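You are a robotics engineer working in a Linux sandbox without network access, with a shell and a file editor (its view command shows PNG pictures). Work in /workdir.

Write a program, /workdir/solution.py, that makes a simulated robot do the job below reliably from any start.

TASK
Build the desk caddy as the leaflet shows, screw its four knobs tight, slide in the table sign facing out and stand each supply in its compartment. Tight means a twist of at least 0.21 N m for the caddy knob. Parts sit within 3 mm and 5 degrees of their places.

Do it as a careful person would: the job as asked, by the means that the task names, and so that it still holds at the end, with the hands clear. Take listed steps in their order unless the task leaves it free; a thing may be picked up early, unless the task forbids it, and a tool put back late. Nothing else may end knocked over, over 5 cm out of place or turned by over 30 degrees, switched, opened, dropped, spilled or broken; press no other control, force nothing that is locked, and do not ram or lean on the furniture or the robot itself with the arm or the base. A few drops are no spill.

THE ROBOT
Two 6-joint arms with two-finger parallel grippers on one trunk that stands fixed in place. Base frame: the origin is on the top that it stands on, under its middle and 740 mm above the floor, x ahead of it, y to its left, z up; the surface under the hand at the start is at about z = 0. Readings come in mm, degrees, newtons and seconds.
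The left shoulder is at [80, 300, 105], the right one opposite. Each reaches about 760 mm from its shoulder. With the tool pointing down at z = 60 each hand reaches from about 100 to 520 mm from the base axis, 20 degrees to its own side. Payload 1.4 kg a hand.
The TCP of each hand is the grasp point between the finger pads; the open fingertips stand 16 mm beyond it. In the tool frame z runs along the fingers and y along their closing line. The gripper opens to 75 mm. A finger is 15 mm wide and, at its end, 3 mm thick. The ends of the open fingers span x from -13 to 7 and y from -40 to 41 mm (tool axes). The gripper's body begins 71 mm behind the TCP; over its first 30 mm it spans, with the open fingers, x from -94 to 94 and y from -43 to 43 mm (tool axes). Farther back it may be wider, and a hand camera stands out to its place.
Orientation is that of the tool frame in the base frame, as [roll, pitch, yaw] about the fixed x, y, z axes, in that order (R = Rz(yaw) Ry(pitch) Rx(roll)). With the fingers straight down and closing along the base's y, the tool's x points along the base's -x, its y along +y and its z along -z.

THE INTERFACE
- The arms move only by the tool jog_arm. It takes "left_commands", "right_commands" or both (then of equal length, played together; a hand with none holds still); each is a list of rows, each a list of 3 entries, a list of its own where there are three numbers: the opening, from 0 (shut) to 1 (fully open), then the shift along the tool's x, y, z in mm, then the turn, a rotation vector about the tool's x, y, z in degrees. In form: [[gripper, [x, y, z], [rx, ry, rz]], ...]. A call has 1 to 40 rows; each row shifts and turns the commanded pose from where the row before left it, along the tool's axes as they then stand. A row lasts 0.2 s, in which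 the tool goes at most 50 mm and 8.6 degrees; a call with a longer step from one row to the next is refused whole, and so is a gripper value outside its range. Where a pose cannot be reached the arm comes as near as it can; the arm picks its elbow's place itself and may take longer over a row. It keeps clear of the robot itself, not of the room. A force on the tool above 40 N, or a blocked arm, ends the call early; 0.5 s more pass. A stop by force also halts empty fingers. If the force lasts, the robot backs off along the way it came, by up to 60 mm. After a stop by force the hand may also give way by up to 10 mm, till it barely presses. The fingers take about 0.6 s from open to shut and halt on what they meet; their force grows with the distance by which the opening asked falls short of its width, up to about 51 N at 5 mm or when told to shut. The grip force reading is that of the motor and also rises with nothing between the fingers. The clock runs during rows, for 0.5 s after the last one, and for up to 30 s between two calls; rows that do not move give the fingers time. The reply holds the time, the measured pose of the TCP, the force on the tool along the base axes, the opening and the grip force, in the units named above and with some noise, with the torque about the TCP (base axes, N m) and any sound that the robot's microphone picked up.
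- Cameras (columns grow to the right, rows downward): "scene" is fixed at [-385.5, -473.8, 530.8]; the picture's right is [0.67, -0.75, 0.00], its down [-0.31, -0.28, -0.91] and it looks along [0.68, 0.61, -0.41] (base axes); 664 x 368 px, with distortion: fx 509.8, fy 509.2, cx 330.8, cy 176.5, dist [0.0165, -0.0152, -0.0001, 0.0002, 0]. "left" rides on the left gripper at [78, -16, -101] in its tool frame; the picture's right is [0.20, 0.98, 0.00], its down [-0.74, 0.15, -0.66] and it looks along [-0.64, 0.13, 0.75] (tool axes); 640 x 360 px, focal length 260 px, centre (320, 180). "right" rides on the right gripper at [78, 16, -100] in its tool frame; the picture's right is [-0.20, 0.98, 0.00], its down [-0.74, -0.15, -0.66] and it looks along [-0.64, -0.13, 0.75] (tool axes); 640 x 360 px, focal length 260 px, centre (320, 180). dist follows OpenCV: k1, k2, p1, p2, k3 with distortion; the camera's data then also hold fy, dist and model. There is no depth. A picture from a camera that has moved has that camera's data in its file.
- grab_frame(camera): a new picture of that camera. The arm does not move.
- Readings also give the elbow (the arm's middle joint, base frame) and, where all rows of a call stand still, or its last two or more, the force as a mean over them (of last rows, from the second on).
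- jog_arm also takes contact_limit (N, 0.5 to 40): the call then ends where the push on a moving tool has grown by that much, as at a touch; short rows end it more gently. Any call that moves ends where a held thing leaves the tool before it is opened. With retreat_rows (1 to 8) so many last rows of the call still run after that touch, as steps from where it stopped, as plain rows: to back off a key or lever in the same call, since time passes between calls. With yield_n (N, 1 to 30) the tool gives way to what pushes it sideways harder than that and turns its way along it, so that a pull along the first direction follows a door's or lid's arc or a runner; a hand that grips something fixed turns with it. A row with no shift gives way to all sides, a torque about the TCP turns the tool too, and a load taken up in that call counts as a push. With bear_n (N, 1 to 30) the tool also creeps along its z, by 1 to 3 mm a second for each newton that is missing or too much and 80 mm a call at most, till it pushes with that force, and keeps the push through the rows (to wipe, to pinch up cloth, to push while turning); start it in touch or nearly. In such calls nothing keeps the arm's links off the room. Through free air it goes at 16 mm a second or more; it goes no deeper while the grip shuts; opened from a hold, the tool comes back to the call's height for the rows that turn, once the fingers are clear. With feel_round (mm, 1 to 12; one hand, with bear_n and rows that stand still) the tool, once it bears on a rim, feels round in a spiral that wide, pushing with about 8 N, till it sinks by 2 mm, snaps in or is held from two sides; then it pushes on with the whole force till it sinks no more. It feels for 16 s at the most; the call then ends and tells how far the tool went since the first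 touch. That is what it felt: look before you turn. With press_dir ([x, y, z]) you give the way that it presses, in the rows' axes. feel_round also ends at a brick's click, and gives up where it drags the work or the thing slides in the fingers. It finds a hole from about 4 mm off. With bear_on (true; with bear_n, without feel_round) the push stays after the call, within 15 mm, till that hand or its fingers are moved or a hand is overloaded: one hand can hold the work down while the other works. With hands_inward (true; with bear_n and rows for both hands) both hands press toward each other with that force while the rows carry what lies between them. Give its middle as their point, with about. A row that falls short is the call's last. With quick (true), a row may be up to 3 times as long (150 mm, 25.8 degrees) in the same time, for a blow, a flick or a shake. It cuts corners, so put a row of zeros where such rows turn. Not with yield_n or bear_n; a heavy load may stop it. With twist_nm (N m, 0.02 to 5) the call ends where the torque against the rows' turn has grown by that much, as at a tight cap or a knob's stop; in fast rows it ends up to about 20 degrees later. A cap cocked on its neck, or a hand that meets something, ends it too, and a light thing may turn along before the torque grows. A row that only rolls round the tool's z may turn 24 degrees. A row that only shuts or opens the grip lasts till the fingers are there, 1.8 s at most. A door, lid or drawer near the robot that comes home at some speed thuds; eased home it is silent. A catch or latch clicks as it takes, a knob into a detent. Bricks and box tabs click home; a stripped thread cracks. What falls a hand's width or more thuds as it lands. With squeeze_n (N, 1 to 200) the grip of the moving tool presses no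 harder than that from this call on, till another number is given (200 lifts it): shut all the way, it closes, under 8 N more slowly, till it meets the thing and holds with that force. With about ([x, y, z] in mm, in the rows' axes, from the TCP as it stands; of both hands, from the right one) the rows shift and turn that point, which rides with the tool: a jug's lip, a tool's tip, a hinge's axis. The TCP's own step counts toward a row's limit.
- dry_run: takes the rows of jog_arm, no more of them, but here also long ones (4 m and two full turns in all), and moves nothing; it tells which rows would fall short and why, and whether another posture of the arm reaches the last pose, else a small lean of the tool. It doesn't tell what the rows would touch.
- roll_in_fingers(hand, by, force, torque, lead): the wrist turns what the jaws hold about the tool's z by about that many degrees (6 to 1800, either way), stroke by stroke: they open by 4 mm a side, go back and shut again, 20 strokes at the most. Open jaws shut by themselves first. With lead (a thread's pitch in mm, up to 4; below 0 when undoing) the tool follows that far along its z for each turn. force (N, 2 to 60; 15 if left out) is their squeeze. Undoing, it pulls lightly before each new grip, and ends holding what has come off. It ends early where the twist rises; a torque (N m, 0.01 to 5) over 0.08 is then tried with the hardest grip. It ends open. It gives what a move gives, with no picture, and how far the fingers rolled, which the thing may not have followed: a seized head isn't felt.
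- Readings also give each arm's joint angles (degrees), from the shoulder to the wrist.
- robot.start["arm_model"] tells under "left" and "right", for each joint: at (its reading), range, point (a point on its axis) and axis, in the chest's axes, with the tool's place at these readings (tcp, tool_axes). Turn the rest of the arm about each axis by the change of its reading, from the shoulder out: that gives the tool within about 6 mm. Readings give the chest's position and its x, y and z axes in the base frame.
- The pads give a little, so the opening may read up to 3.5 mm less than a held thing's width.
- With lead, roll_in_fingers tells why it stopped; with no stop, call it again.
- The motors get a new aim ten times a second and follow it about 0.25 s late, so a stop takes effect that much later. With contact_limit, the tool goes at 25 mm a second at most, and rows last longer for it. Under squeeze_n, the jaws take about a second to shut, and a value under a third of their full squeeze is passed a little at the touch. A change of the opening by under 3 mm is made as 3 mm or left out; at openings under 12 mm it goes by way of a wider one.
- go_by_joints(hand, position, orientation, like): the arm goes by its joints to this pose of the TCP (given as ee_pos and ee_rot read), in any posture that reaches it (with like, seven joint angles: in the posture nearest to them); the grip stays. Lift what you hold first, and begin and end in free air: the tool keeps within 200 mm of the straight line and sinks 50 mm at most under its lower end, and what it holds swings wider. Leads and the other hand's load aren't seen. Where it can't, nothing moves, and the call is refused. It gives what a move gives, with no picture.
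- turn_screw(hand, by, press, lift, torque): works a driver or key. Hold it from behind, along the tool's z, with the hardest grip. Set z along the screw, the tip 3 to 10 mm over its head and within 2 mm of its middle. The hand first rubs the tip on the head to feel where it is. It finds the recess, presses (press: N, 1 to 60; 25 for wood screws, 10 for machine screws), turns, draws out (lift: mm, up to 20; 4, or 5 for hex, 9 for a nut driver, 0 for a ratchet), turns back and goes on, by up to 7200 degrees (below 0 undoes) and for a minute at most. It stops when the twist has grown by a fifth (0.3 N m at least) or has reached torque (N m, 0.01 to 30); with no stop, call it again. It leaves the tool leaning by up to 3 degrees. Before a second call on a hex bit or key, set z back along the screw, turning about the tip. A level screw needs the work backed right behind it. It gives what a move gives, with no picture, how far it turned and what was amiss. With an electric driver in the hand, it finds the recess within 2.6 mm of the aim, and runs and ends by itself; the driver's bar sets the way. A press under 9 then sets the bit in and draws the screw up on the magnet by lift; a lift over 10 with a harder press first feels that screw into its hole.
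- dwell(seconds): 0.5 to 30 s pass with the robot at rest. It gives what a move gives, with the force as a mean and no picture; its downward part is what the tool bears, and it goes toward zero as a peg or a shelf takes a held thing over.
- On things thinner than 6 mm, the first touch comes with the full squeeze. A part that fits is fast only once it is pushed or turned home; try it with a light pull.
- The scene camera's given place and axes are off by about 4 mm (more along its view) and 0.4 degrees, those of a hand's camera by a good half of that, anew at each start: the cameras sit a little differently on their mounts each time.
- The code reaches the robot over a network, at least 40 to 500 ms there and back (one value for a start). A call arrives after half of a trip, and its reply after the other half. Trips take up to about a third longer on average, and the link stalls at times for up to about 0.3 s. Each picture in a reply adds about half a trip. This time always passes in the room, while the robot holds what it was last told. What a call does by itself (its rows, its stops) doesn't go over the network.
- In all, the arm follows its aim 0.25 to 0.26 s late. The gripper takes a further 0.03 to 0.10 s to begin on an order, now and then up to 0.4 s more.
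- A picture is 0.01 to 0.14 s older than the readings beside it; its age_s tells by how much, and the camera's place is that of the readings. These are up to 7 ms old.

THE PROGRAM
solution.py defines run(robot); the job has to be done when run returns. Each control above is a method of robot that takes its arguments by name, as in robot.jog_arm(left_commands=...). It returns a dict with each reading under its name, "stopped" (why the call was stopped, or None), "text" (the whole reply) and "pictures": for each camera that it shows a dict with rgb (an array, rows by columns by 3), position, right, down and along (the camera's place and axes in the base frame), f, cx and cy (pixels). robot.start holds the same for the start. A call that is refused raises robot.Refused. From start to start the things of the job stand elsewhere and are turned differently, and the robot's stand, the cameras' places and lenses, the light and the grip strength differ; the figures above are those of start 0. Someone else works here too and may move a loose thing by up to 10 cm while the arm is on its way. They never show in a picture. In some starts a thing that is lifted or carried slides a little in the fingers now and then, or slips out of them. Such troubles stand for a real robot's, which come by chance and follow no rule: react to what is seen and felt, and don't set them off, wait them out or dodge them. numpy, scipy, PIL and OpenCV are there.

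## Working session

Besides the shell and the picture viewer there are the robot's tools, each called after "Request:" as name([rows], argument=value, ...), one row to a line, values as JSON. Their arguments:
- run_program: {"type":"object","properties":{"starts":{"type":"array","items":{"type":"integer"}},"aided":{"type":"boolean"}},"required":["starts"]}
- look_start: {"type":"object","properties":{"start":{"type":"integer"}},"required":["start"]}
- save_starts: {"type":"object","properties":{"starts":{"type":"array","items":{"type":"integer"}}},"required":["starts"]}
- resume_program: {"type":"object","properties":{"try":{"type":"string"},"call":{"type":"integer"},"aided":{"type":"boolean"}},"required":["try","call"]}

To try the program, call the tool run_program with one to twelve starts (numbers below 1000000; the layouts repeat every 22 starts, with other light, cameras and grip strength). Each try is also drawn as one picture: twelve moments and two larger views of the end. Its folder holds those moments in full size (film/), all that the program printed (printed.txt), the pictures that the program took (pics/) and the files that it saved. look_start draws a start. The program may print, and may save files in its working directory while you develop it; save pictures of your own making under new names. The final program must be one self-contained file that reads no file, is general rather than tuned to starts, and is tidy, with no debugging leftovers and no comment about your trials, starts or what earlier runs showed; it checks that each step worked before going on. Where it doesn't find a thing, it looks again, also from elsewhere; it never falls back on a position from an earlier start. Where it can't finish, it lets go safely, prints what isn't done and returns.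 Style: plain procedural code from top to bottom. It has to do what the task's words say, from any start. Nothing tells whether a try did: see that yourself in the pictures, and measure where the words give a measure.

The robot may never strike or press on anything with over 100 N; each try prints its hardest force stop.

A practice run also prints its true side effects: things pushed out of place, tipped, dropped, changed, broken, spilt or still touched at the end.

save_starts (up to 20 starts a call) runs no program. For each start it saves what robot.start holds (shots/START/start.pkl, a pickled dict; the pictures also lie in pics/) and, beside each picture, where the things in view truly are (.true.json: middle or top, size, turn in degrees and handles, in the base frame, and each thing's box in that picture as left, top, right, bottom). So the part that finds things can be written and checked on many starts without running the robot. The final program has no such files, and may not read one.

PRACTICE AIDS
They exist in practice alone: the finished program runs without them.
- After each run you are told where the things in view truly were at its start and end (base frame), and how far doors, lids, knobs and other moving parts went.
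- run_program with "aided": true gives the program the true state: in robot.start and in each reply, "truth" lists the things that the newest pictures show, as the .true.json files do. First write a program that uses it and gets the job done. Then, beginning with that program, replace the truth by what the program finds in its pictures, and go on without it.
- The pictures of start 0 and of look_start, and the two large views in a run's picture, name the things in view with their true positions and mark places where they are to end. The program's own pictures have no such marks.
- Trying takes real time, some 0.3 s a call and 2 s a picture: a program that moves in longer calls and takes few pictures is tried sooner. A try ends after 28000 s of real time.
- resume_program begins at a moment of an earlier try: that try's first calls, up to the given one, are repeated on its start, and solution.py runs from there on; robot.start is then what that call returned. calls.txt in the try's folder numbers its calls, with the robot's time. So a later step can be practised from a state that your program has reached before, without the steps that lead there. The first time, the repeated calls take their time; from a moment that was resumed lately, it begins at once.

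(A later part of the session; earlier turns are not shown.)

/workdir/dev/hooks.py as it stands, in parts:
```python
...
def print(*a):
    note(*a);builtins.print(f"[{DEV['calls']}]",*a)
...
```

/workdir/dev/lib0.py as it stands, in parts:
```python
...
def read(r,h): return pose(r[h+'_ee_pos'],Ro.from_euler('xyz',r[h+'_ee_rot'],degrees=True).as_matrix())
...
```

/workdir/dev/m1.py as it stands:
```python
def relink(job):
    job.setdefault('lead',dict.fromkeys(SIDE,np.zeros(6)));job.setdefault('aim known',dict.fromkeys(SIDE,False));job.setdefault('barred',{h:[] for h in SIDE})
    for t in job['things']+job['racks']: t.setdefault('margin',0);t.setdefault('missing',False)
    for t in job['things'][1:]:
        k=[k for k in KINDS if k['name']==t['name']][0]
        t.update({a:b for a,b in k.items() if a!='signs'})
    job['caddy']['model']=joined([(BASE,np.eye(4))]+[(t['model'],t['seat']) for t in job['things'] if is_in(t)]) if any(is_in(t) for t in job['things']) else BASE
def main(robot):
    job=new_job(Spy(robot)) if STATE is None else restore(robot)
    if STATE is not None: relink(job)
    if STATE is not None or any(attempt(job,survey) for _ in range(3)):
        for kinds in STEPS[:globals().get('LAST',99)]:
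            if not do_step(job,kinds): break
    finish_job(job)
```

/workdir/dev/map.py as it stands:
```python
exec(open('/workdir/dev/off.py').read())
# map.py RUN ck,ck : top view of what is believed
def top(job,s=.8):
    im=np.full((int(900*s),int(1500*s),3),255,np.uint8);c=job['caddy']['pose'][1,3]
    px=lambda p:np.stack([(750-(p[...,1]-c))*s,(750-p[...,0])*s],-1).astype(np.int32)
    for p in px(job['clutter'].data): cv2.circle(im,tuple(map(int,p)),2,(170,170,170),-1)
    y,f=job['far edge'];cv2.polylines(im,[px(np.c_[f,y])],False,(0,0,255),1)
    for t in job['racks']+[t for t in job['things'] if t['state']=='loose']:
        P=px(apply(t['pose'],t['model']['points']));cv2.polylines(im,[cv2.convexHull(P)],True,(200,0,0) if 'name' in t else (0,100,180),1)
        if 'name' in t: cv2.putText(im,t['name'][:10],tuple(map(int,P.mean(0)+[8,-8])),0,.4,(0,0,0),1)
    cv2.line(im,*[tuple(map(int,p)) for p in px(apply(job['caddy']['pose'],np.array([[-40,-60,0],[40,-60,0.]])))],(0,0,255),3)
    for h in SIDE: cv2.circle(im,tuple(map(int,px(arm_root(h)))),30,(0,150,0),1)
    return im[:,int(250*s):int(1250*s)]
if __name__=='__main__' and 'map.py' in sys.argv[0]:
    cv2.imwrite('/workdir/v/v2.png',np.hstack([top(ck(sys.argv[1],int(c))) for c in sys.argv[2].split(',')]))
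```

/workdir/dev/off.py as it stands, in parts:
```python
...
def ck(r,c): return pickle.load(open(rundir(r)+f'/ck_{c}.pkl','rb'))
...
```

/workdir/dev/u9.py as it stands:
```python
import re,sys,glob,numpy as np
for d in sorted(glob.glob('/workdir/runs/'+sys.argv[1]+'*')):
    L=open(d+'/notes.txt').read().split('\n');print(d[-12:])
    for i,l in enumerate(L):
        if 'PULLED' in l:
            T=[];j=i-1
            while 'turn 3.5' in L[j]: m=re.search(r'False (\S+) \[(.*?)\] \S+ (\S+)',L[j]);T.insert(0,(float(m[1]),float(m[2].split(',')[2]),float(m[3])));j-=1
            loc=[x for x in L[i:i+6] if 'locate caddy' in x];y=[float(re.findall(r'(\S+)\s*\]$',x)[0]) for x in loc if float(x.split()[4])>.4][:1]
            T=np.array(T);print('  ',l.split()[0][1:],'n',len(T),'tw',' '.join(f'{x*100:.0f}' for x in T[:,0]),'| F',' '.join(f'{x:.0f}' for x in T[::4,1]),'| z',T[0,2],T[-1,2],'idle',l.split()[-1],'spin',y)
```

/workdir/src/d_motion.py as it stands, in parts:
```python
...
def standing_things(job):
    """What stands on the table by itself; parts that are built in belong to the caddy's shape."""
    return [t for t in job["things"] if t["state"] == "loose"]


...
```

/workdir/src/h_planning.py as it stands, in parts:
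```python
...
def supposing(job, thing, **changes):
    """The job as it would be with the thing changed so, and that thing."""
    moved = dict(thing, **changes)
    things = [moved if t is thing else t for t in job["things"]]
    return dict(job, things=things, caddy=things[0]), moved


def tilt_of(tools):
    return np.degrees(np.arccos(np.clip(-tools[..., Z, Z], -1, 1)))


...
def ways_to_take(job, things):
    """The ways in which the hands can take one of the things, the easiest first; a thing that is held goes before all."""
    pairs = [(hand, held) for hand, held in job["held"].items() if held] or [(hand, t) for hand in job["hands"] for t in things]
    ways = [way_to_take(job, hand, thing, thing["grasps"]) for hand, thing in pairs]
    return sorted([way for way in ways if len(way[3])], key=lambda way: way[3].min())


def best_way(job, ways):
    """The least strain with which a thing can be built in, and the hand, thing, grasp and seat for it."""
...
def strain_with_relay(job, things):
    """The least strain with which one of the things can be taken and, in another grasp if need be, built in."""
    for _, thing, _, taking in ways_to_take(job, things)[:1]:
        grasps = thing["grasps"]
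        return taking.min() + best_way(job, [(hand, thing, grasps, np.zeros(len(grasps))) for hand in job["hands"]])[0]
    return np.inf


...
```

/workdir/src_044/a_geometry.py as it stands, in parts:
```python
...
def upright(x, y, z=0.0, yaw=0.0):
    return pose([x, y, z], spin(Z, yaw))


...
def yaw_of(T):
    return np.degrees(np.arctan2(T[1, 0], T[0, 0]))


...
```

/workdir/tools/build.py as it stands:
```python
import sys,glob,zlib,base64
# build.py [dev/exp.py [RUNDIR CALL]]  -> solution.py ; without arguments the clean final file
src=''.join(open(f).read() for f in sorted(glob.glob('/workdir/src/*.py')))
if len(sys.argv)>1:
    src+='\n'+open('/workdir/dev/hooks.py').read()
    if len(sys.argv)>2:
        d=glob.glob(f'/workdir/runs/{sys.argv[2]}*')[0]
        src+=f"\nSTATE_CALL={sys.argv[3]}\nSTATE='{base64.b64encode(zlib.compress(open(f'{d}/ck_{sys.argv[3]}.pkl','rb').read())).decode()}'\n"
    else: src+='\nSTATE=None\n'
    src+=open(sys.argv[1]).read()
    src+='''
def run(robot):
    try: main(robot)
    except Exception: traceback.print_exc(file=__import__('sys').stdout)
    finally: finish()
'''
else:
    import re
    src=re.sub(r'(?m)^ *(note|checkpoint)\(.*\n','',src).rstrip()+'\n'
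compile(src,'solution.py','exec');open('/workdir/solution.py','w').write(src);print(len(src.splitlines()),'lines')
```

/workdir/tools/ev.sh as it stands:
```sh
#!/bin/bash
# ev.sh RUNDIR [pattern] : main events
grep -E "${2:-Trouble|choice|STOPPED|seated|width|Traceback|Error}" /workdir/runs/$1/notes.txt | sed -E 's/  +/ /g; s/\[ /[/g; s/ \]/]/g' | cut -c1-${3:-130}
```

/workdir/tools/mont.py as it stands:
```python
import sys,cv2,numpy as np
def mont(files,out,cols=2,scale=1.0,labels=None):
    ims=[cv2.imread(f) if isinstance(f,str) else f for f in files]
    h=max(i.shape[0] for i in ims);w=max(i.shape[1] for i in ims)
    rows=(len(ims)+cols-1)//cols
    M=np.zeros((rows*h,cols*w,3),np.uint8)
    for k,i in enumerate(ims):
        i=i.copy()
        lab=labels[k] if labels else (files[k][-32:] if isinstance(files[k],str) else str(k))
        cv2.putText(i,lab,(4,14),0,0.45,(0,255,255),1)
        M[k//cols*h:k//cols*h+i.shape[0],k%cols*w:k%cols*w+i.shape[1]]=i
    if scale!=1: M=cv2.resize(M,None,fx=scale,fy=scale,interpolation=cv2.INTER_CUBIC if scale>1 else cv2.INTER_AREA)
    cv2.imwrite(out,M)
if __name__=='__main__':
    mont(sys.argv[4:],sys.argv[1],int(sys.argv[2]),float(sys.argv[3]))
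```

```bash
cd /workdir && cp -r src src_045 && python3 tools/build.py dev/m1.py && wc -l solution.py
```

```text
2385 lines
2385 solution.py
```

Request:
run_program(starts=[330,331,332,334,336,339,340,342,344,346,347,351])

```text
start 330: the simulator could not run this start; take another

start 331: the program ran to its end; ended at 2515 s after 1355 calls; force stops 0; side effects: none; picture: runs/045_start331/film.png
truly, at the start (base frame, mm): caddy base middle [253.0, -191.0, 40.0], turned -105.0 degrees; corner post middle [91.0, -115.0, 33.0], turned 30.0 degrees; corner post middle [141.0, 173.0, 33.0], turned 91.0 degrees; corner post middle [245.0, 131.0, 33.0], turned 111.0 degrees; corner post middle [347.0, -75.0, 33.0], turned 108.0 degrees; red caddy wall middle [203.0, 5.0, 36.0], turned -90.0 degrees; yellow caddy wall middle [294.0, 5.0, 36.0], turned -90.0 degrees; green caddy wall middle [338.0, 5.0, 36.0], turned -90.0 degrees; blue caddy wall middle [250.0, 5.0, 36.0], turned -90.0 degrees; lower divider middle [255.0, -355.0, 35.0], turned -90.0 degrees; upper divider middle [295.0, -355.0, 35.0], turned -90.0 degrees; table sign middle [190.0, -355.0, 30.0], turned -90.0 degrees; crayon tube middle [168.0, -454.0, 51.0], turned 129.0 degrees; glue stick middle [374.0, -379.0, 55.0], turned -103.0 degrees; glue bottle middle [100.0, -418.0, 65.0], turned -37.0 degrees; pencil tube middle [456.0, -368.0, 56.0], turned 81.0 degrees
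truly, at the end (base frame, mm): caddy base middle [321.0, -200.0, 40.0], turned 64.0 degrees; corner post middle [346.0, -272.0, 40.0], turned 64.0 degrees; corner post middle [393.0, -175.0, 40.0], turned 154.0 degrees; corner post middle [248.0, -225.0, 40.0], turned -26.0 degrees; corner post middle [296.0, -128.0, 40.0], turned -116.0 degrees; red caddy wall middle [370.0, -224.0, 41.0], turned 64.0 degrees; yellow caddy wall middle [343.0, -153.0, 41.0], turned 154.0 degrees; green caddy wall middle [274.0, -177.0, 41.0], turned -116.0 degrees; blue caddy wall middle [298.0, -247.0, 41.0], turned -26.0 degrees; lower divider middle [321.0, -200.0, 40.0], turned 64.0 degrees; upper divider middle [321.0, -200.0, 40.0], turned -26.0 degrees; table sign middle [373.0, -226.0, 63.0], turned 64.0 degrees; crayon tube middle [332.0, -235.0, 61.0], turned -17.0 degrees; glue stick middle [356.0, -190.0, 65.0], turned 125.0 degrees; glue bottle middle [310.0, -170.0, 75.0], turned 134.0 degrees; pencil tube middle [288.0, -213.0, 66.0], turned 101.0 degrees
[548] Trouble: the green wall does not go in
[1003] Trouble: the knob is not where it was
[1297] Trouble: something is in the hand's way
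[1355] The caddy is built and filled.

start 332: the simulator could not run this start; take another

start 334: the simulator could not run this start; take another

start 336: the program ran to its end; ended at 2252 s after 1185 calls; force stops 0; side effects: none; picture: runs/045_start336/film.png
truly, at the start (base frame, mm): caddy base middle [273.0, 127.0, 40.0], turned 75.0 degrees; corner post middle [119.0, 144.0, 33.0], turned 130.0 degrees; corner post middle [139.0, 406.0, 33.0], turned -176.0 degrees; corner post middle [330.0, 424.0, 33.0], turned -85.0 degrees; red caddy wall middle [203.0, 305.0, 36.0], turned -90.0 degrees; yellow caddy wall middle [294.0, 305.0, 36.0], turned -90.0 degrees; green caddy wall middle [338.0, 305.0, 36.0], turned -90.0 degrees; blue caddy wall middle [250.0, 305.0, 36.0], turned -90.0 degrees; lower divider middle [255.0, -55.0, 35.0], turned -90.0 degrees; upper divider middle [295.0, -55.0, 35.0], turned -90.0 degrees; table sign middle [190.0, -55.0, 30.0], turned -90.0 degrees; crayon tube middle [320.0, -214.0, 51.0], turned 122.0 degrees; glue stick middle [80.0, -67.0, 55.0], turned -179.0 degrees; glue bottle middle [428.0, -239.0, 65.0], turned -59.0 degrees; pencil tube middle [216.0, -121.0, 56.0], turned 67.0 degrees; caddy knob middle [297.0, 502.0, 7.0], turned 18.0 degrees
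truly, at the end (base frame, mm): caddy base middle [257.0, 102.0, 40.0], turned -7.0 degrees; corner post middle [197.0, 54.0, 40.0], turned -7.0 degrees; corner post middle [305.0, 42.0, 40.0], turned 83.0 degrees; corner post middle [317.0, 149.0, 40.0], turned 173.0 degrees; corner post middle [210.0, 162.0, 40.0], turned -97.0 degrees; red caddy wall middle [251.0, 47.0, 41.0], turned -7.0 degrees; yellow caddy wall middle [309.0, 96.0, 41.0], turned 83.0 degrees; green caddy wall middle [263.0, 154.0, 41.0], turned 173.0 degrees; blue caddy wall middle [205.0, 108.0, 41.0], turned -97.0 degrees; lower divider middle [257.0, 102.0, 40.0], turned 174.0 degrees; upper divider middle [257.0, 102.0, 40.0], turned -96.0 degrees; table sign middle [251.0, 44.0, 63.0], turned -7.0 degrees; crayon tube middle [227.0, 79.0, 61.0], turned 117.0 degrees; glue stick middle [279.0, 73.0, 65.0], turned -126.0 degrees; glue bottle middle [283.0, 124.0, 75.0], turned -21.0 degrees; pencil tube middle [232.0, 131.0, 66.0], turned 58.0 degrees
[1185] The caddy is built and filled.

start 339: the program ran to its end; ended at 2905 s after 1510 calls; force stops 0; side effects: none; picture: runs/045_start339/film.png
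truly, at the start (base frame, mm): caddy base middle [197.0, 501.0, 40.0], turned 159.0 degrees; corner post middle [148.0, 627.0, 33.0], turned -105.0 degrees; corner post middle [461.0, 867.0, 33.0], turned -51.0 degrees; corner post middle [351.0, 494.0, 33.0], turned -29.0 degrees; corner post middle [40.0, 663.0, 33.0], turned -142.0 degrees; red caddy wall middle [203.0, 705.0, 36.0], turned -90.0 degrees; yellow caddy wall middle [294.0, 705.0, 36.0], turned -90.0 degrees; green caddy wall middle [338.0, 705.0, 36.0], turned -90.0 degrees; blue caddy wall middle [250.0, 705.0, 36.0], turned -90.0 degrees; lower divider middle [255.0, 345.0, 35.0], turned -90.0 degrees; upper divider middle [295.0, 345.0, 35.0], turned -90.0 degrees; table sign middle [190.0, 345.0, 30.0], turned -90.0 degrees; crayon tube middle [280.0, 151.0, 51.0], turned 113.0 degrees; glue stick middle [404.0, 523.0, 55.0], turned -158.0 degrees; glue bottle middle [388.0, 390.0, 65.0], turned 144.0 degrees; pencil tube middle [101.0, 101.0, 56.0], turned -159.0 degrees
truly, at the end (base frame, mm): caddy base middle [291.0, 507.0, 40.0], turned 78.0 degrees; corner post middle [249.0, 572.0, 40.0], turned -102.0 degrees; corner post middle [227.0, 466.0, 40.0], turned -12.0 degrees; corner post middle [332.0, 443.0, 40.0], turned 78.0 degrees; red caddy wall middle [344.0, 496.0, 41.0], turned 78.0 degrees; yellow caddy wall middle [301.0, 558.0, 41.0], turned 168.0 degrees; green caddy wall middle [240.0, 518.0, 41.0], turned -102.0 degrees; blue caddy wall middle [280.0, 456.0, 41.0], turned -12.0 degrees; lower divider middle [290.0, 507.0, 40.0], turned -102.0 degrees; upper divider middle [291.0, 507.0, 40.0], turned 168.0 degrees; table sign middle [348.0, 496.0, 63.0], turned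 78.0 degrees; crayon tube middle [307.0, 475.0, 61.0], turned -125.0 degrees; glue stick middle [319.0, 525.0, 65.0], turned -116.0 degrees; glue bottle middle [272.0, 538.0, 75.0], turned 177.0 degrees; pencil tube middle [259.0, 485.0, 66.0], turned -96.0 degrees; caddy knob middle [249.0, 572.0, 80.0], turned 121.0 degrees
[1510] The caddy is built and filled.

start 340: the program ran to its end; ended at 2504 s after 1216 calls; force stops 0; side effects: none; picture: runs/045_start340/film.png
truly, at the start (base frame, mm): caddy base middle [166.0, -82.0, 40.0], turned 144.0 degrees; corner post middle [329.0, 264.0, 33.0], turned 173.0 degrees; corner post middle [99.0, 65.0, 33.0], turned -140.0 degrees; corner post middle [222.0, 236.0, 33.0], turned 40.0 degrees; red caddy wall middle [203.0, 105.0, 36.0], turned -90.0 degrees; yellow caddy wall middle [294.0, 105.0, 36.0], turned -90.0 degrees; green caddy wall middle [338.0, 105.0, 36.0], turned -90.0 degrees; blue caddy wall middle [250.0, 105.0, 36.0], turned -90.0 degrees; lower divider middle [255.0, -255.0, 35.0], turned -90.0 degrees; upper divider middle [295.0, -255.0, 35.0], turned -90.0 degrees; table sign middle [190.0, -255.0, 30.0], turned -90.0 degrees; crayon tube middle [292.0, -374.0, 51.0], turned 62.0 degrees; glue stick middle [404.0, -188.0, 55.0], turned 132.0 degrees; glue bottle middle [515.0, -407.0, 65.0], turned 150.0 degrees; pencil tube middle [417.0, -341.0, 56.0], turned -163.0 degrees; caddy knob middle [336.0, -130.0, 7.0], turned 4.0 degrees
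truly, at the end (base frame, mm): caddy base middle [174.0, -92.0, 40.0], turned -109.0 degrees; corner post middle [207.0, -161.0, 40.0], turned 70.0 degrees; corner post middle [141.0, -23.0, 40.0], turned -110.0 degrees; corner post middle [105.0, -125.0, 40.0], turned -20.0 degrees; corner post middle [243.0, -59.0, 40.0], turned 160.0 degrees; red caddy wall middle [122.0, -74.0, 41.0], turned -109.0 degrees; yellow caddy wall middle [157.0, -141.0, 41.0], turned -20.0 degrees; green caddy wall middle [223.0, -110.0, 41.0], turned 71.0 degrees; blue caddy wall middle [191.0, -43.0, 41.0], turned 161.0 degrees; lower divider middle [174.0, -92.0, 40.0], turned -109.0 degrees; upper divider middle [174.0, -92.0, 40.0], turned -20.0 degrees; table sign middle [119.0, -72.0, 63.0], turned -109.0 degrees; crayon tube middle [398.0, -279.0, 20.0], turned 111.0 degrees; glue stick middle [404.0, -188.0, 55.0], turned 132.0 degrees; glue bottle middle [190.0, -127.0, 75.0], turned -94.0 degrees; pencil tube middle [417.0, -341.0, 56.0], turned -163.0 degrees
[959] Trouble: something is in the hand's way
[1179] Trouble: stopped in row 6 (right hand): the held thing left the tool
[1204] Trouble: no hand can get on with the crayon tube
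[1205] Trouble: no hand can get on with the crayon tube
[1206] Trouble: no hand can get on with the crayon tube
[1207] Trouble: no hand can get on with the crayon tube
[1208] Trouble: no hand can get on with the crayon tube
[1209] Trouble: no hand can get on with the crayon tube
[1210] Trouble: no hand can get on with the crayon tube
[1211] Trouble: no hand can get on with the crayon tube
[1216] Not done: crayon tube, glue stick, pencil tube

start 342: the simulator could not run this start; take another

start 344: the program ran to its end; ended at 2610 s after 1455 calls; force stops 0; side effects: none; picture: runs/045_start344/film.png
truly, at the start (base frame, mm): caddy base middle [215.0, -136.0, 40.0], turned -89.0 degrees; corner post middle [61.0, -111.0, 33.0], turned -96.0 degrees; corner post middle [211.0, 178.0, 33.0], turned 123.0 degrees; corner post middle [417.0, 207.0, 33.0], turned 152.0 degrees; corner post middle [75.0, 125.0, 33.0], turned 53.0 degrees; red caddy wall middle [203.0, 55.0, 36.0], turned -90.0 degrees; yellow caddy wall middle [294.0, 55.0, 36.0], turned -90.0 degrees; green caddy wall middle [338.0, 55.0, 36.0], turned -90.0 degrees; blue caddy wall middle [250.0, 55.0, 36.0], turned -90.0 degrees; lower divider middle [255.0, -305.0, 35.0], turned -90.0 degrees; upper divider middle [295.0, -305.0, 35.0], turned -90.0 degrees; table sign middle [190.0, -305.0, 30.0], turned -90.0 degrees; crayon tube middle [206.0, -406.0, 51.0], turned 71.0 degrees; glue stick middle [469.0, -390.0, 55.0], turned 115.0 degrees; glue bottle middle [381.0, -460.0, 65.0], turned 4.0 degrees; pencil tube middle [427.0, -530.0, 56.0], turned -173.0 degrees
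truly, at the end (base frame, mm): caddy base middle [288.0, -163.0, 40.0], turned -93.0 degrees; corner post middle [237.0, -106.0, 40.0], turned -93.0 degrees; corner post middle [339.0, -220.0, 40.0], turned 87.0 degrees; corner post middle [344.0, -112.0, 40.0], turned 177.0 degrees; corner post middle [231.0, -214.0, 40.0], turned -3.0 degrees; red caddy wall middle [233.0, -160.0, 41.0], turned -93.0 degrees; yellow caddy wall middle [285.0, -215.0, 41.0], turned -3.0 degrees; green caddy wall middle [339.0, -166.0, 41.0], turned 87.0 degrees; blue caddy wall middle [290.0, -111.0, 41.0], turned 177.0 degrees; lower divider middle [288.0, -163.0, 40.0], turned 87.0 degrees; upper divider middle [288.0, -163.0, 40.0], turned 177.0 degrees; table sign middle [230.0, -159.0, 63.0], turned -93.0 degrees; crayon tube middle [263.0, -135.0, 61.0], turned 69.0 degrees; glue stick middle [260.0, -186.0, 65.0], turned 127.0 degrees; glue bottle middle [312.0, -190.0, 75.0], turned 61.0 degrees; pencil tube middle [312.0, -140.0, 66.0], turned -112.0 degrees
[782] Trouble: the knob is not where it was
[1292] Trouble: the hand does not settle over the table sign
[1455] The caddy is built and filled.

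start 346: the simulator could not run this start; take another

start 347: the program ran to its end; ended at 3374 s after 1728 calls; force stops 0; side effects: none; picture: runs/045_start347/film.png
truly, at the start (base frame, mm): caddy base middle [357.0, 44.0, 40.0], turned -99.0 degrees; corner post middle [110.0, 55.0, 33.0], turned 89.0 degrees; corner post middle [143.0, 250.0, 33.0], turned 146.0 degrees; corner post middle [83.0, 419.0, 33.0], turned 155.0 degrees; red caddy wall middle [203.0, 205.0, 36.0], turned -90.0 degrees; yellow caddy wall middle [294.0, 205.0, 36.0], turned -90.0 degrees; green caddy wall middle [338.0, 205.0, 36.0], turned -90.0 degrees; blue caddy wall middle [250.0, 205.0, 36.0], turned -90.0 degrees; lower divider middle [255.0, -155.0, 35.0], turned -90.0 degrees; upper divider middle [295.0, -155.0, 35.0], turned -90.0 degrees; table sign middle [190.0, -155.0, 30.0], turned -90.0 degrees; crayon tube middle [139.0, -239.0, 51.0], turned -98.0 degrees; glue stick middle [212.0, -308.0, 55.0], turned -47.0 degrees; glue bottle middle [350.0, -332.0, 65.0], turned -142.0 degrees; pencil tube middle [396.0, -131.0, 56.0], turned 48.0 degrees; caddy knob middle [236.0, -67.0, 7.0], turned 28.0 degrees
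truly, at the end (base frame, mm): caddy base middle [403.0, -194.0, 40.0], turned 71.0 degrees; corner post middle [472.0, -161.0, 40.0], turned 161.0 degrees; corner post middle [335.0, -229.0, 40.0], turned -19.0 degrees; corner post middle [369.0, -126.0, 40.0], turned -109.0 degrees; corner post middle [437.0, -263.0, 40.0], turned 71.0 degrees; red caddy wall middle [455.0, -212.0, 41.0], turned 71.0 degrees; yellow caddy wall middle [420.0, -145.0, 41.0], turned 161.0 degrees; green caddy wall middle [354.0, -178.0, 41.0], turned -109.0 degrees; blue caddy wall middle [387.0, -244.0, 41.0], turned -18.0 degrees; lower divider middle [403.0, -194.0, 40.0], turned 72.0 degrees; upper divider middle [404.0, -195.0, 40.0], turned -19.0 degrees; table sign middle [459.0, -213.0, 63.0], turned 71.0 degrees; crayon tube middle [418.0, -225.0, 61.0], turned 107.0 degrees; glue stick middle [212.0, -308.0, 55.0], turned -47.0 degrees; glue bottle middle [386.0, -164.0, 75.0], turned -173.0 degrees; pencil tube middle [314.0, -257.0, 56.0], turned 27.0 degrees
[1556] Trouble: a pose is out of reach
[1570] Trouble: the table sign does not go back into its rack
[1575] Trouble: a pose is out of reach
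[1589] Trouble: the table sign does not go back into its rack
[1715] Trouble: no hand can get on with the glue stick
[1716] Trouble: no hand can get on with the glue stick
[1717] Trouble: no hand can get on with the glue stick
[1718] Trouble: no hand can get on with the glue stick
[1719] Trouble: no hand can get on with the glue stick
[1720] Trouble: no hand can get on with the glue stick
[1721] Trouble: no hand can get on with the glue stick
[1722] Trouble: no hand can get on with the glue stick
[1723] Trouble: no hand can get on with the glue stick
[1728] Not done: glue stick, pencil tube

start 351: the program ran to its end; ended at 2344 s after 1257 calls; force stops 0; side effects: none; picture: runs/045_start351/film.png
truly, at the start (base frame, mm): caddy base middle [261.0, 130.0, 40.0], turned -98.0 degrees; corner post middle [16.0, 443.0, 33.0], turned -38.0 degrees; corner post middle [475.0, 447.0, 33.0], turned -61.0 degrees; corner post middle [298.0, 436.0, 33.0], turned 143.0 degrees; corner post middle [399.0, 388.0, 33.0], turned 65.0 degrees; red caddy wall middle [203.0, 305.0, 36.0], turned -90.0 degrees; yellow caddy wall middle [294.0, 305.0, 36.0], turned -90.0 degrees; green caddy wall middle [338.0, 305.0, 36.0], turned -90.0 degrees; blue caddy wall middle [250.0, 305.0, 36.0], turned -90.0 degrees; lower divider middle [255.0, -55.0, 35.0], turned -90.0 degrees; upper divider middle [295.0, -55.0, 35.0], turned -90.0 degrees; table sign middle [190.0, -55.0, 30.0], turned -90.0 degrees; crayon tube middle [337.0, -207.0, 51.0], turned -142.0 degrees; glue stick middle [394.0, -141.0, 55.0], turned 161.0 degrees; glue bottle middle [106.0, -74.0, 65.0], turned 21.0 degrees; pencil tube middle [387.0, -4.0, 56.0], turned -104.0 degrees
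truly, at the end (base frame, mm): caddy base middle [241.0, 98.0, 40.0], turned -179.0 degrees; corner post middle [187.0, 43.0, 40.0], turned 1.0 degrees; corner post middle [294.0, 153.0, 40.0], turned -180.0 degrees; corner post middle [295.0, 45.0, 40.0], turned 91.0 degrees; corner post middle [186.0, 152.0, 40.0], turned -89.0 degrees; red caddy wall middle [240.0, 154.0, 41.0], turned -179.0 degrees; yellow caddy wall middle [189.0, 98.0, 41.0], turned -89.0 degrees; green caddy wall middle [241.0, 47.0, 41.0], turned 1.0 degrees; blue caddy wall middle [292.0, 99.0, 41.0], turned 91.0 degrees; lower divider middle [240.0, 99.0, 40.0], turned -179.0 degrees; upper divider middle [240.0, 99.0, 40.0], turned -89.0 degrees; table sign middle [240.0, 157.0, 63.0], turned -179.0 degrees; crayon tube middle [263.0, 127.0, 61.0], turned -34.0 degrees; glue stick middle [213.0, 125.0, 65.0], turned 102.0 degrees; glue bottle middle [215.0, 76.0, 75.0], turned -22.0 degrees; pencil tube middle [264.0, 76.0, 66.0], turned 2.0 degrees
[1257] The caddy is built and filled.
```

```bash
cd /workdir && ls runs | grep 045; bash tools/ev.sh 045_start340 "choice|Trouble|STOPPED|found|real" 150 | tail -32; bash tools/ev.sh 045_start347 "choice|Trouble|STOPPED|found|real" 150 | tail -36
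```

```text
045_start330
045_start331
045_start332
045_start334
045_start336
045_start339
045_start340
045_start342
045_start344
045_start346
045_start347
045_start351
[540 935s] choice build right upper divider 10.0 [0. 0.] -90.0
[571 981s] choice build right knob 0.0 [54. -54.] 120.0
[599 1024s] choice tighten right knob 20
[692 1207s] STOPPED jog_arm stopped in row 12 (right hand): the torque grew by the amount asked; the commanded pose is now the measured one
[708 1230s] choice build right knob 0.0 [-54. 54.] -165.0
[738 1277s] choice tighten right knob 33
[798 1417s] STOPPED jog_arm stopped in row 7 (right hand): the torque grew by the amount asked; the commanded pose is now the measured one
[821 1450s] choice build left knob 0.0 [-54. -54.] 75.0
[856 1506s] choice tighten left knob 33
[918 1652s] STOPPED jog_arm stopped in row 9 (left hand): the torque grew by the amount asked; the commanded pose is now the measured one
[936 1678s] choice relay right knob 40.0 [367.9 -453.91] -32.89
[959 1741s] Trouble: something is in the hand's way
[960 1744s] choice relay right knob 38.15 [150.91 -528.93] -41.53
[973 1773s] choice build right knob 0.0 [54. 54.] 15.0
[1004 1825s] choice tighten right knob 28
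[1069 1971s] STOPPED jog_arm stopped in row 26 (right hand): the torque grew by the amount asked; the commanded pose is now the measured one
[1088 1999s] choice build right table sign 0.0 [0. -58.45] 0.0
[1119 2047s] choice build right glue bottle 15.0 [25. 25.] -135.0
[1152 2103s] choice slide_caddy right green wall 10.0 [167.84 -93.31] -109.39
[1165 2153s] choice build right crayon tube 30.0 [-25. -25.] 180.0
[1179 2208s] STOPPED jog_arm stopped in row 6 (right hand): the held thing left the tool; the commanded pose is now the measured one
[1179 2208s] Trouble: stopped in row 6 (right hand): the held thing left the tool
[1204 2250s] found crayon tube 0.72 [354.17 -300.94 20.5] 22.42 [0.]
[1204 2250s] Trouble: no hand can get on with the crayon tube
[1205 2282s] Trouble: no hand can get on with the crayon tube
[1206 2313s] Trouble: no hand can get on with the crayon tube
[1207 2344s] Trouble: no hand can get on with the crayon tube
[1208 2375s] Trouble: no hand can get on with the crayon tube
[1209 2406s] Trouble: no hand can get on with the crayon tube
[1210 2437s] Trouble: no hand can get on with the crayon tube
[1211 2468s] Trouble: no hand can get on with the crayon tube
[1216 2504s] real time 4385.52
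[1081 1904s] choice tighten right knob 33
[1134 1992s] found pencil tube 0.79 [327.43 -235.47 0.] 0.0 [0.]
[1134 1992s] choice slide_caddy right blue wall 10.0 [395.39 -115.57] 104.55
[1149 2021s] choice build right knob 0.0 [-54. 54.] -135.0
[1181 2074s] choice tighten right knob 17
[1289 2297s] STOPPED jog_arm stopped in row 10 (right hand): the torque grew by the amount asked; the commanded pose is now the measured one
[1316 2337s] choice tighten right knob 11
[1347 2383s] choice build right knob 0.0 [-54. -54.] 30.0
[1377 2429s] choice tighten right knob 33
[1429 2544s] STOPPED jog_arm stopped in row 10 (right hand): the torque grew by the amount asked; the commanded pose is now the measured one
[1465 2613s] STOPPED jog_arm stopped in row 10 (right hand): the torque grew by the amount asked; the commanded pose is now the measured one
[1505 2675s] found pencil tube 0.81 [322.4 -241.78 0.] 0.0 [0.]
[1505 2675s] choice slide_caddy right green wall 10.0 [407.56 -202.04] 77.16
[1540 2757s] found pencil tube 0.86 [317.74 -256.78 0.] 0.0 [0.]
[1540 2757s] choice build right table sign 0.0 [0. -58.45] 0.0
[1556 2788s] Trouble: a pose is out of reach
[1557 2790s] choice relay right table sign 0.72 [191.66 -155.86] -89.82
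[1570 2819s] Trouble: the table sign does not go back into its rack
[1571 2822s] choice build right table sign 0.65 [0. -58.45] 0.0
[1575 2834s] Trouble: a pose is out of reach
[1576 2835s] choice relay right table sign 0.68 [191.66 -155.86] -89.82
[1589 2864s] Trouble: the table sign does not go back into its rack
[1590 2867s] choice relay right table sign 0.72 [191.66 -155.86] -89.82
[1605 2888s] choice build right table sign 22.0 [0. -58.45] 0.0
[1635 2937s] choice build right glue bottle 15.0 [25. 25.] -105.0
[1668 2991s] choice build right crayon tube 30.0 [-25. -25.] 135.0
[1715 3088s] Trouble: no hand can get on with the glue stick
[1716 3119s] Trouble: no hand can get on with the glue stick
[1717 3150s] Trouble: no hand can get on with the glue stick
[1718 3181s] Trouble: no hand can get on with the glue stick
[1719 3212s] Trouble: no hand can get on with the glue stick
[1720 3243s] Trouble: no hand can get on with the glue stick
[1721 3274s] Trouble: no hand can get on with the glue stick
[1722 3305s] Trouble: no hand can get on with the glue stick
[1723 3336s] Trouble: no hand can get on with the glue stick
[1728 3374s] real time 5725.8
```

View /workdir/runs/045_start340/film.png

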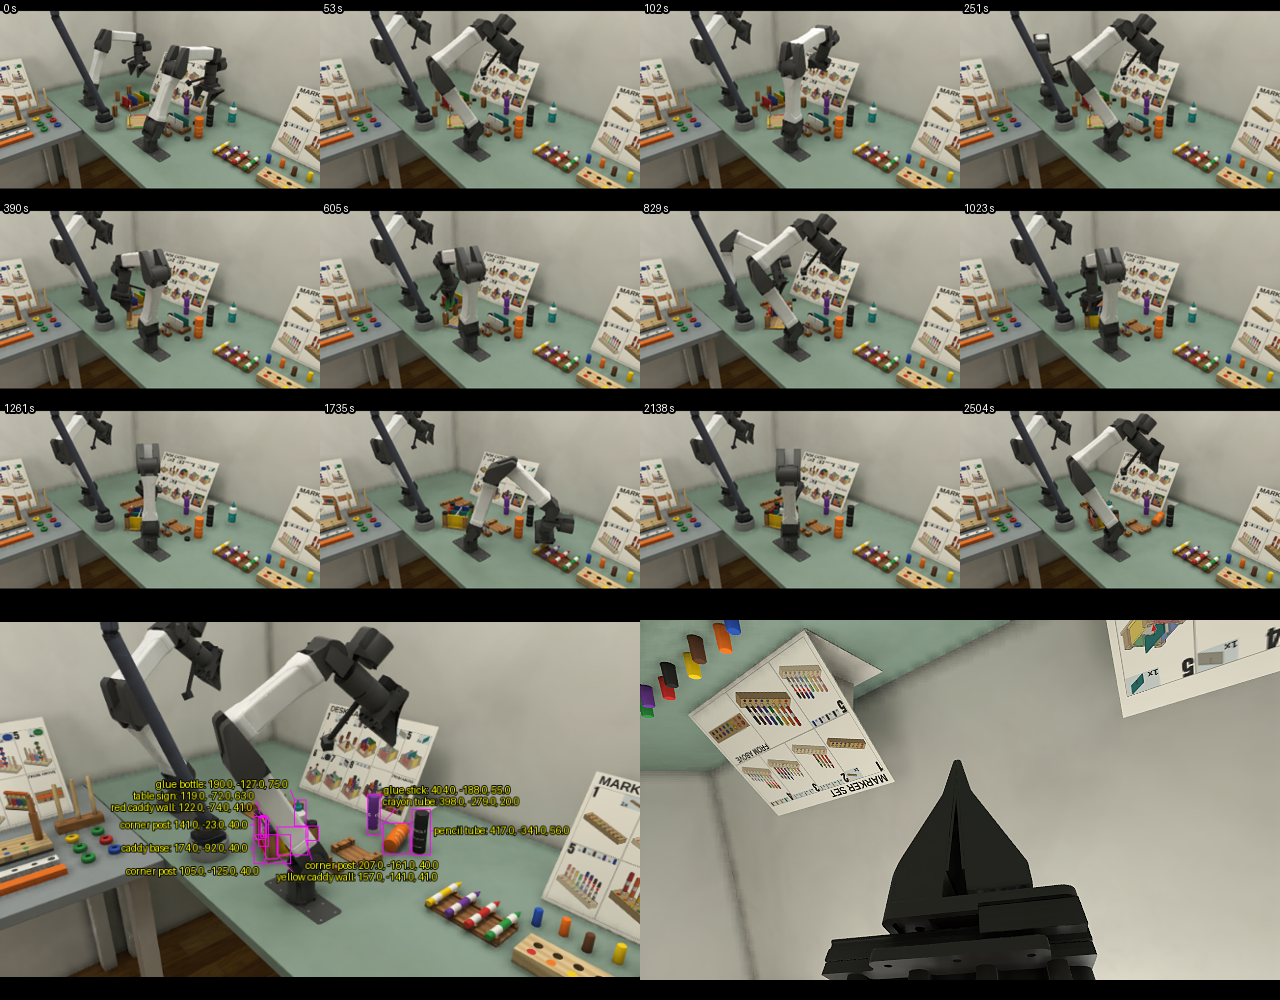

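```bash
cd /workdir && cat > dev/w1.py <<'EOF'
exec(open('/workdir/dev/off.py').read())
import time
np.set_printoptions(precision=2,suppress=True,linewidth=200)
note=print
for r,n,name in (('045_start347',1715,'glue stick'),('045_start340',1205,'crayon tube')):
    job=ck(r,n)
    T={t['name']:t for t in job['things']}
    s=T[name]
    print(r,[(t['name'],t['pose'][:3,3].round(),round(yaw_of(t['pose']))) for t in standing_things(job)],job['troubles'])
    print('far',np.interp([-400,-350,-300,-250,-200,-150],*job['far edge']))
    ways=ways_to_take(job,[s])
    for w in ways: print(w[0],len(w[2]),np.sort(w[3])[:8],tilt_of(w[2][np.argsort(w[3])])[:8])
    print('best way',best_way(job,ways)[:2],'with relay',strain_with_relay(job,[s]))
    for t in standing_things(job):
        if t is s: continue
        j2,_=supposing(job,t,state='lost') if t is not job['caddy'] else supposing(job,t,pose=upright(250,0,0,yaw_of(t['pose'])))
        w2=ways_to_take(j2,[s])
        print('without',t['name'],[(w[0],len(w[2]),w[3].min().round(1)) for w in w2],best_way(j2,w2)[:2],strain_with_relay(j2,[s]), 'its ways',[(w[0],len(w[2]),w[3].min().round(1)) for w in ways_to_take(job,[t])] if t is not job['caddy'] else '')
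EOF
python3 dev/w1.py; python3 dev/map.py 045_start347 1715; cp v/v2.png v/v3.png; python3 dev/map.py 045_start340 1205; python3 -c "
import cv2,numpy as np
a,b=cv2.imread('/workdir/v/v3.png'),cv2.imread('/workdir/v/v2.png');print(a.shape);cv2.imwrite('/workdir/v/v4.png',np.vstack([a,b]) if a.shape[1]>a.shape[0] else np.hstack([a,b]))"
```

```text
045_start347 [('caddy', array([ 403., -192.,   -3.]), 72), ('glue stick', array([ 210., -310.,    0.]), 0), ('pencil tube', array([ 318., -257.,    0.]), 0)] 0
far [715. 715. 575. 485. 485. 485.]
right 77 [0.82 0.83 0.91 1.02 1.04 1.05 1.06 1.07] [15. 15. 15.  0. 15.  0.  0.  0.]
left 14 [1.1  1.1  1.1  1.24 1.24 1.24 1.24 1.55] [55. 55. 55. 62. 62. 62. 62. 55.]
best way (inf,) with relay inf
without caddy [('right', 77, np.float64(0.8)), ('left', 14, np.float64(1.1))] (inf,) 4.695316995252851 its ways 
without pencil tube [('right', 83, np.float64(0.8)), ('left', 14, np.float64(1.1))] (inf,) inf its ways [('right', 94, np.float64(0.3)), ('left', 15, np.float64(1.1))]
045_start340 [('caddy', array([175., -92.,  -0.]), -109), ('crayon tube', array([ 354., -301.,   20.]), 22), ('glue stick', array([ 407., -188.,    0.]), 0), ('pencil tube', array([ 422., -346.,    0.]), 0)] 2
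far [715. 715. 715. 715. 475. 475.]
best way (inf,) with relay inf
without caddy [] (inf,) inf its ways 
without glue stick [] (inf,) inf its ways [('right', 100, np.float64(0.3)), ('left', 20, np.float64(1.2))]
without pencil tube [] (inf,) inf its ways [('right', 98, np.float64(0.5))]
(720, 800, 3)
```

View /workdir/v/v4.png

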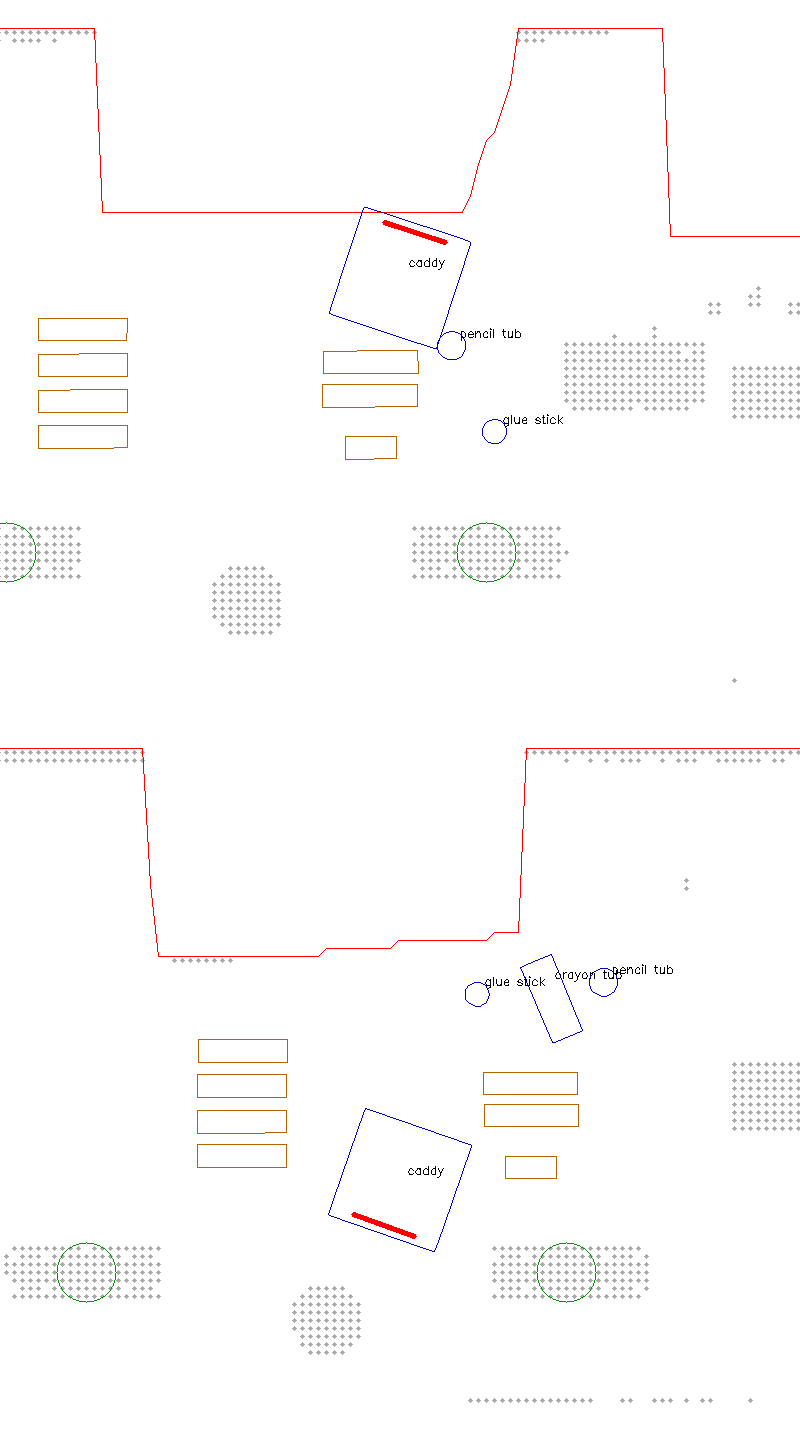

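```bash
cd /workdir && python3 dev/u9.py 045 | cut -c1-200; bash tools/ev.sh 045_start347 "choice (slide|tighten)|Trouble|STOPPED|found" 130 | sed -n 20,60p
```

```text
045_start330
045_start331
   766 n 6 tw 20 30 28 32 39 43 | F 9 15 | z 18.59 17.67 idle 0.08 spin [-3.56]
   865 n 4 tw 33 34 40 47 | F 8 | z 19.94 19.27 idle 0.08 spin [-1.17]
   972 n 8 tw 21 26 25 35 33 34 41 43 | F 11 17 | z 20.81 17.76 idle 0.09 spin [-0.94]
   1122 n 12 tw 26 31 35 38 35 39 33 34 37 36 32 37 | F 9 13 12 | z 20.5 19.61 idle 0.08 spin [-28.84]
   1144 n 5 tw 28 23 35 36 50 | F 11 16 | z 19.48 17.44 idle 0.08 spin [-4.5]
045_start332
045_start334
045_start336
   633 n 2 tw 30 43 | F 10 | z 19.53 19.07 idle 0.08 spin [-1.58]
   733 n 4 tw 26 36 35 44 | F 9 | z 20.76 19.82 idle 0.08 spin [-1.79]
   847 n 9 tw 29 34 35 28 24 32 42 39 51 | F 8 14 13 | z 18.69 16.95 idle 0.12 spin [-0.24]
   964 n 5 tw 31 35 38 41 49 | F 8 12 | z 19.34 18.51 idle 0.1 spin [-2.47]
045_start339
   692 n 12 tw 11 6 4 9 3 5 7 5 4 8 3 5 | F 7 14 14 | z 20.08 19.17 idle 0.08 spin [-0.2]
   716 n 12 tw 11 7 6 7 8 6 10 7 11 8 10 8 | F 7 14 14 | z 20.17 19.17 idle 0.08 spin [0.25]
   740 n 12 tw 10 4 4 9 5 6 7 8 9 7 5 4 | F 8 13 14 | z 19.62 18.95 idle 0.08 spin [-0.04]
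   766 n 12 tw 6 5 6 8 7 5 5 6 8 8 6 9 | F 12 12 15 | z 20.17 19.58 idle 0.08 spin [-0.23]
   791 n 12 tw 9 6 6 6 4 9 9 6 2 7 11 9 | F 8 14 17 | z 19.86 18.61 idle 0.08 spin [-0.1]
   827 n 12 tw 7 6 5 3 4 3 4 7 5 9 7 6 | F 9 12 14 | z 21.41 20.38 idle 0.08 spin [-0.04]
   858 n 12 tw 7 4 5 0 10 6 7 7 6 7 4 6 | F 9 13 14 | z 20.67 19.79 idle 0.08 spin [-0.19]
   891 n 8 tw 17 18 26 28 32 36 39 43 | F 8 14 | z 19.98 18.86 idle 0.08 spin [-0.8]
   1011 n 12 tw 22 18 27 20 34 36 33 22 24 36 28 29 | F 10 14 15 | z 19.42 18.54 idle 0.09 spin [-27.48]
   1042 n 11 tw 33 32 37 33 32 29 31 31 29 35 47 | F 12 15 18 | z 19.55 17.42 idle 0.09 spin [-18.86]
   1202 n 12 tw 20 25 33 30 32 31 36 32 28 35 40 46 | F 9 17 17 | z 20.85 19.1 idle 0.1 spin [-26.46]
   1333 n 4 tw 23 34 36 46 | F 8 | z 19.91 18.95 idle 0.08 spin [-2.59]
045_start340
   704 n 5 tw 17 29 34 35 47 | F 9 13 | z 19.94 19.29 idle 0.08 spin [-3.19]
   817 n 10 tw 18 24 27 25 30 35 37 41 40 46 | F 8 12 14 | z 20.19 18.53 idle 0.08 spin [-12.31]
   932 n 4 tw 24 32 39 48 | F 7 | z 19.6 18.39 idle 0.08 spin [0.24]
   1084 n 7 tw 24 25 29 40 37 37 47 | F 11 14 | z 19.49 17.83 idle 0.08 spin [-9.59]
045_start342
045_start344
   774 n 10 tw 25 28 35 31 23 20 26 33 39 44 | F 8 13 13 | z 18.66 16.03 idle 0.09 spin [-1.98]
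   915 n 12 tw 17 26 22 21 28 33 31 21 33 34 32 31 | F 9 13 16 | z 19.62 16.82 idle 0.09 spin [-15.15]
   946 n 12 tw 27 33 30 28 33 30 30 24 31 32 31 22 | F 13 14 17 | z 18.99 16.1 idle 0.09 spin [-26.73]
   972 n 9 tw 39 34 18 25 20 19 24 41 51 | F 12 17 17 | z 18.73 14.1 idle 0.09 spin [-2.94]
   1042 n 12 tw 7 4 4 5 5 5 6 4 5 5 7 5 | F 8 13 15 | z 20.0 18.39 idle 0.08 spin [-0.25]
   1074 n 12 tw 6 5 8 7 6 10 7 8 5 1 9 6 | F 8 12 14 | z 18.65 17.31 idle 0.08 spin [0.6]
   1104 n 12 tw 8 10 7 5 3 0 3 4 8 7 8 6 | F 7 15 14 | z 19.63 18.31 idle 0.08 spin [1.02]
   1139 n 9 tw 16 15 18 22 26 36 37 41 43 | F 10 14 14 | z 18.49 16.76 idle 0.08 spin [-0.79]
   1279 n 6 tw 23 26 30 32 38 45 | F 7 13 | z 17.97 16.81 idle 0.09 spin [-0.73]
045_start346
045_start347
   821 n 5 tw 26 28 33 36 44 | F 10 15 | z 19.44 18.17 idle 0.08 spin [-1.31]
   1000 n 12 tw 14 6 12 19 16 18 19 19 22 24 37 37 | F 6 15 14 | z 19.48 18.43 idle 0.1 spin [-32.03]
   1054 n 12 tw 26 17 33 37 40 31 38 29 23 26 42 32 | F 8 16 16 | z 18.27 16.32 idle 0.1 spin [-32.69]
   1108 n 12 tw 29 35 40 39 40 38 38 38 31 40 37 46 | F 12 18 18 | z 17.56 10.2 idle 0.1 spin [-31.44]
   1311 n 12 tw 14 25 18 26 20 19 21 23 23 23 24 27 | F 8 14 13 | z 19.76 17.75 idle 0.1 spin [-29.08]
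   1343 n 12 tw 7 22 11 36 34 25 17 29 31 38 41 47 | F 10 15 16 | z 18.69 15.7 idle 0.1 spin [-8.99]
   1451 n 12 tw 6 7 9 4 5 9 4 4 9 8 9 4 | F 6 14 14 | z 20.27 17.78 idle 0.08 spin [-0.03]
   1478 n 4 tw 27 33 38 45 | F 8 | z 18.4 16.34 idle 0.08 spin [-0.67]
045_start351
   624 n 6 tw 30 23 30 34 40 46 | F 9 14 | z 19.57 18.71 idle 0.08 spin [-0.53]
   744 n 12 tw 27 25 21 21 30 30 36 26 38 39 35 45 | F 8 14 13 | z 20.65 18.73 idle 0.08 spin [-14.8]
   887 n 7 tw 32 28 20 24 38 38 44 | F 10 10 | z 19.83 17.93 idle 0.08 spin [-2.32]
   1023 n 8 tw 26 27 28 27 32 35 39 45 | F 6 13 | z 18.08 16.42 idle 0.09 spin [-0.67]
[306 501s] choice slide_caddy right post 15.0 [354.37 9.16] -8.23
[510 859s] choice slide_caddy left post 30.0 [354.43 14.48] -86.04
[732 1247s] choice tighten right knob 33
[806 1402s] STOPPED jog_arm stopped in row 17 (right hand): the torque grew by the amount asked; the commanded pose is now the mea
[825 1428s] choice slide_caddy right green wall 10.0 [357.06 -10.14] -143.26
[873 1532s] choice tighten right knob 18
[976 1746s] STOPPED jog_arm stopped in row 11 (right hand): the torque grew by the amount asked; the commanded pose is now the mea
[1028 1824s] found pencil tube 0.73 [401.72 -163.09 0.] -0.0 [0.]
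[1028 1824s] choice tighten right knob 33
[1081 1904s] found pencil tube 0.85 [374.73 -210.1 0.] -0.0 [0.]
[1081 1904s] choice tighten right knob 33
[1134 1992s] found pencil tube 0.79 [327.43 -235.47 0.] 0.0 [0.]
[1134 1992s] choice slide_caddy right blue wall 10.0 [395.39 -115.57] 104.55
[1181 2074s] choice tighten right knob 17
[1289 2297s] STOPPED jog_arm stopped in row 10 (right hand): the torque grew by the amount asked; the commanded pose is now the me
[1316 2337s] choice tighten right knob 11
[1377 2429s] choice tighten right knob 33
[1429 2544s] STOPPED jog_arm stopped in row 10 (right hand): the torque grew by the amount asked; the commanded pose is now the me
[1465 2613s] STOPPED jog_arm stopped in row 10 (right hand): the torque grew by the amount asked; the commanded pose is now the me
[1505 2675s] found pencil tube 0.81 [322.4 -241.78 0.] 0.0 [0.]
[1505 2675s] choice slide_caddy right green wall 10.0 [407.56 -202.04] 77.16
[1540 2757s] found pencil tube 0.86 [317.74 -256.78 0.] 0.0 [0.]
[1556 2788s] Trouble: a pose is out of reach
[1570 2819s] Trouble: the table sign does not go back into its rack
[1575 2834s] Trouble: a pose is out of reach
[1589 2864s] Trouble: the table sign does not go back into its rack
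[1715 3088s] Trouble: no hand can get on with the glue stick
[1716 3119s] Trouble: no hand can get on with the glue stick
[1717 3150s] Trouble: no hand can get on with the glue stick
[1718 3181s] Trouble: no hand can get on with the glue stick
[1719 3212s] Trouble: no hand can get on with the glue stick
[1720 3243s] Trouble: no hand can get on with the glue stick
[1721 3274s] Trouble: no hand can get on with the glue stick
[1722 3305s] Trouble: no hand can get on with the glue stick
[1723 3336s] Trouble: no hand can get on with the glue stick
```

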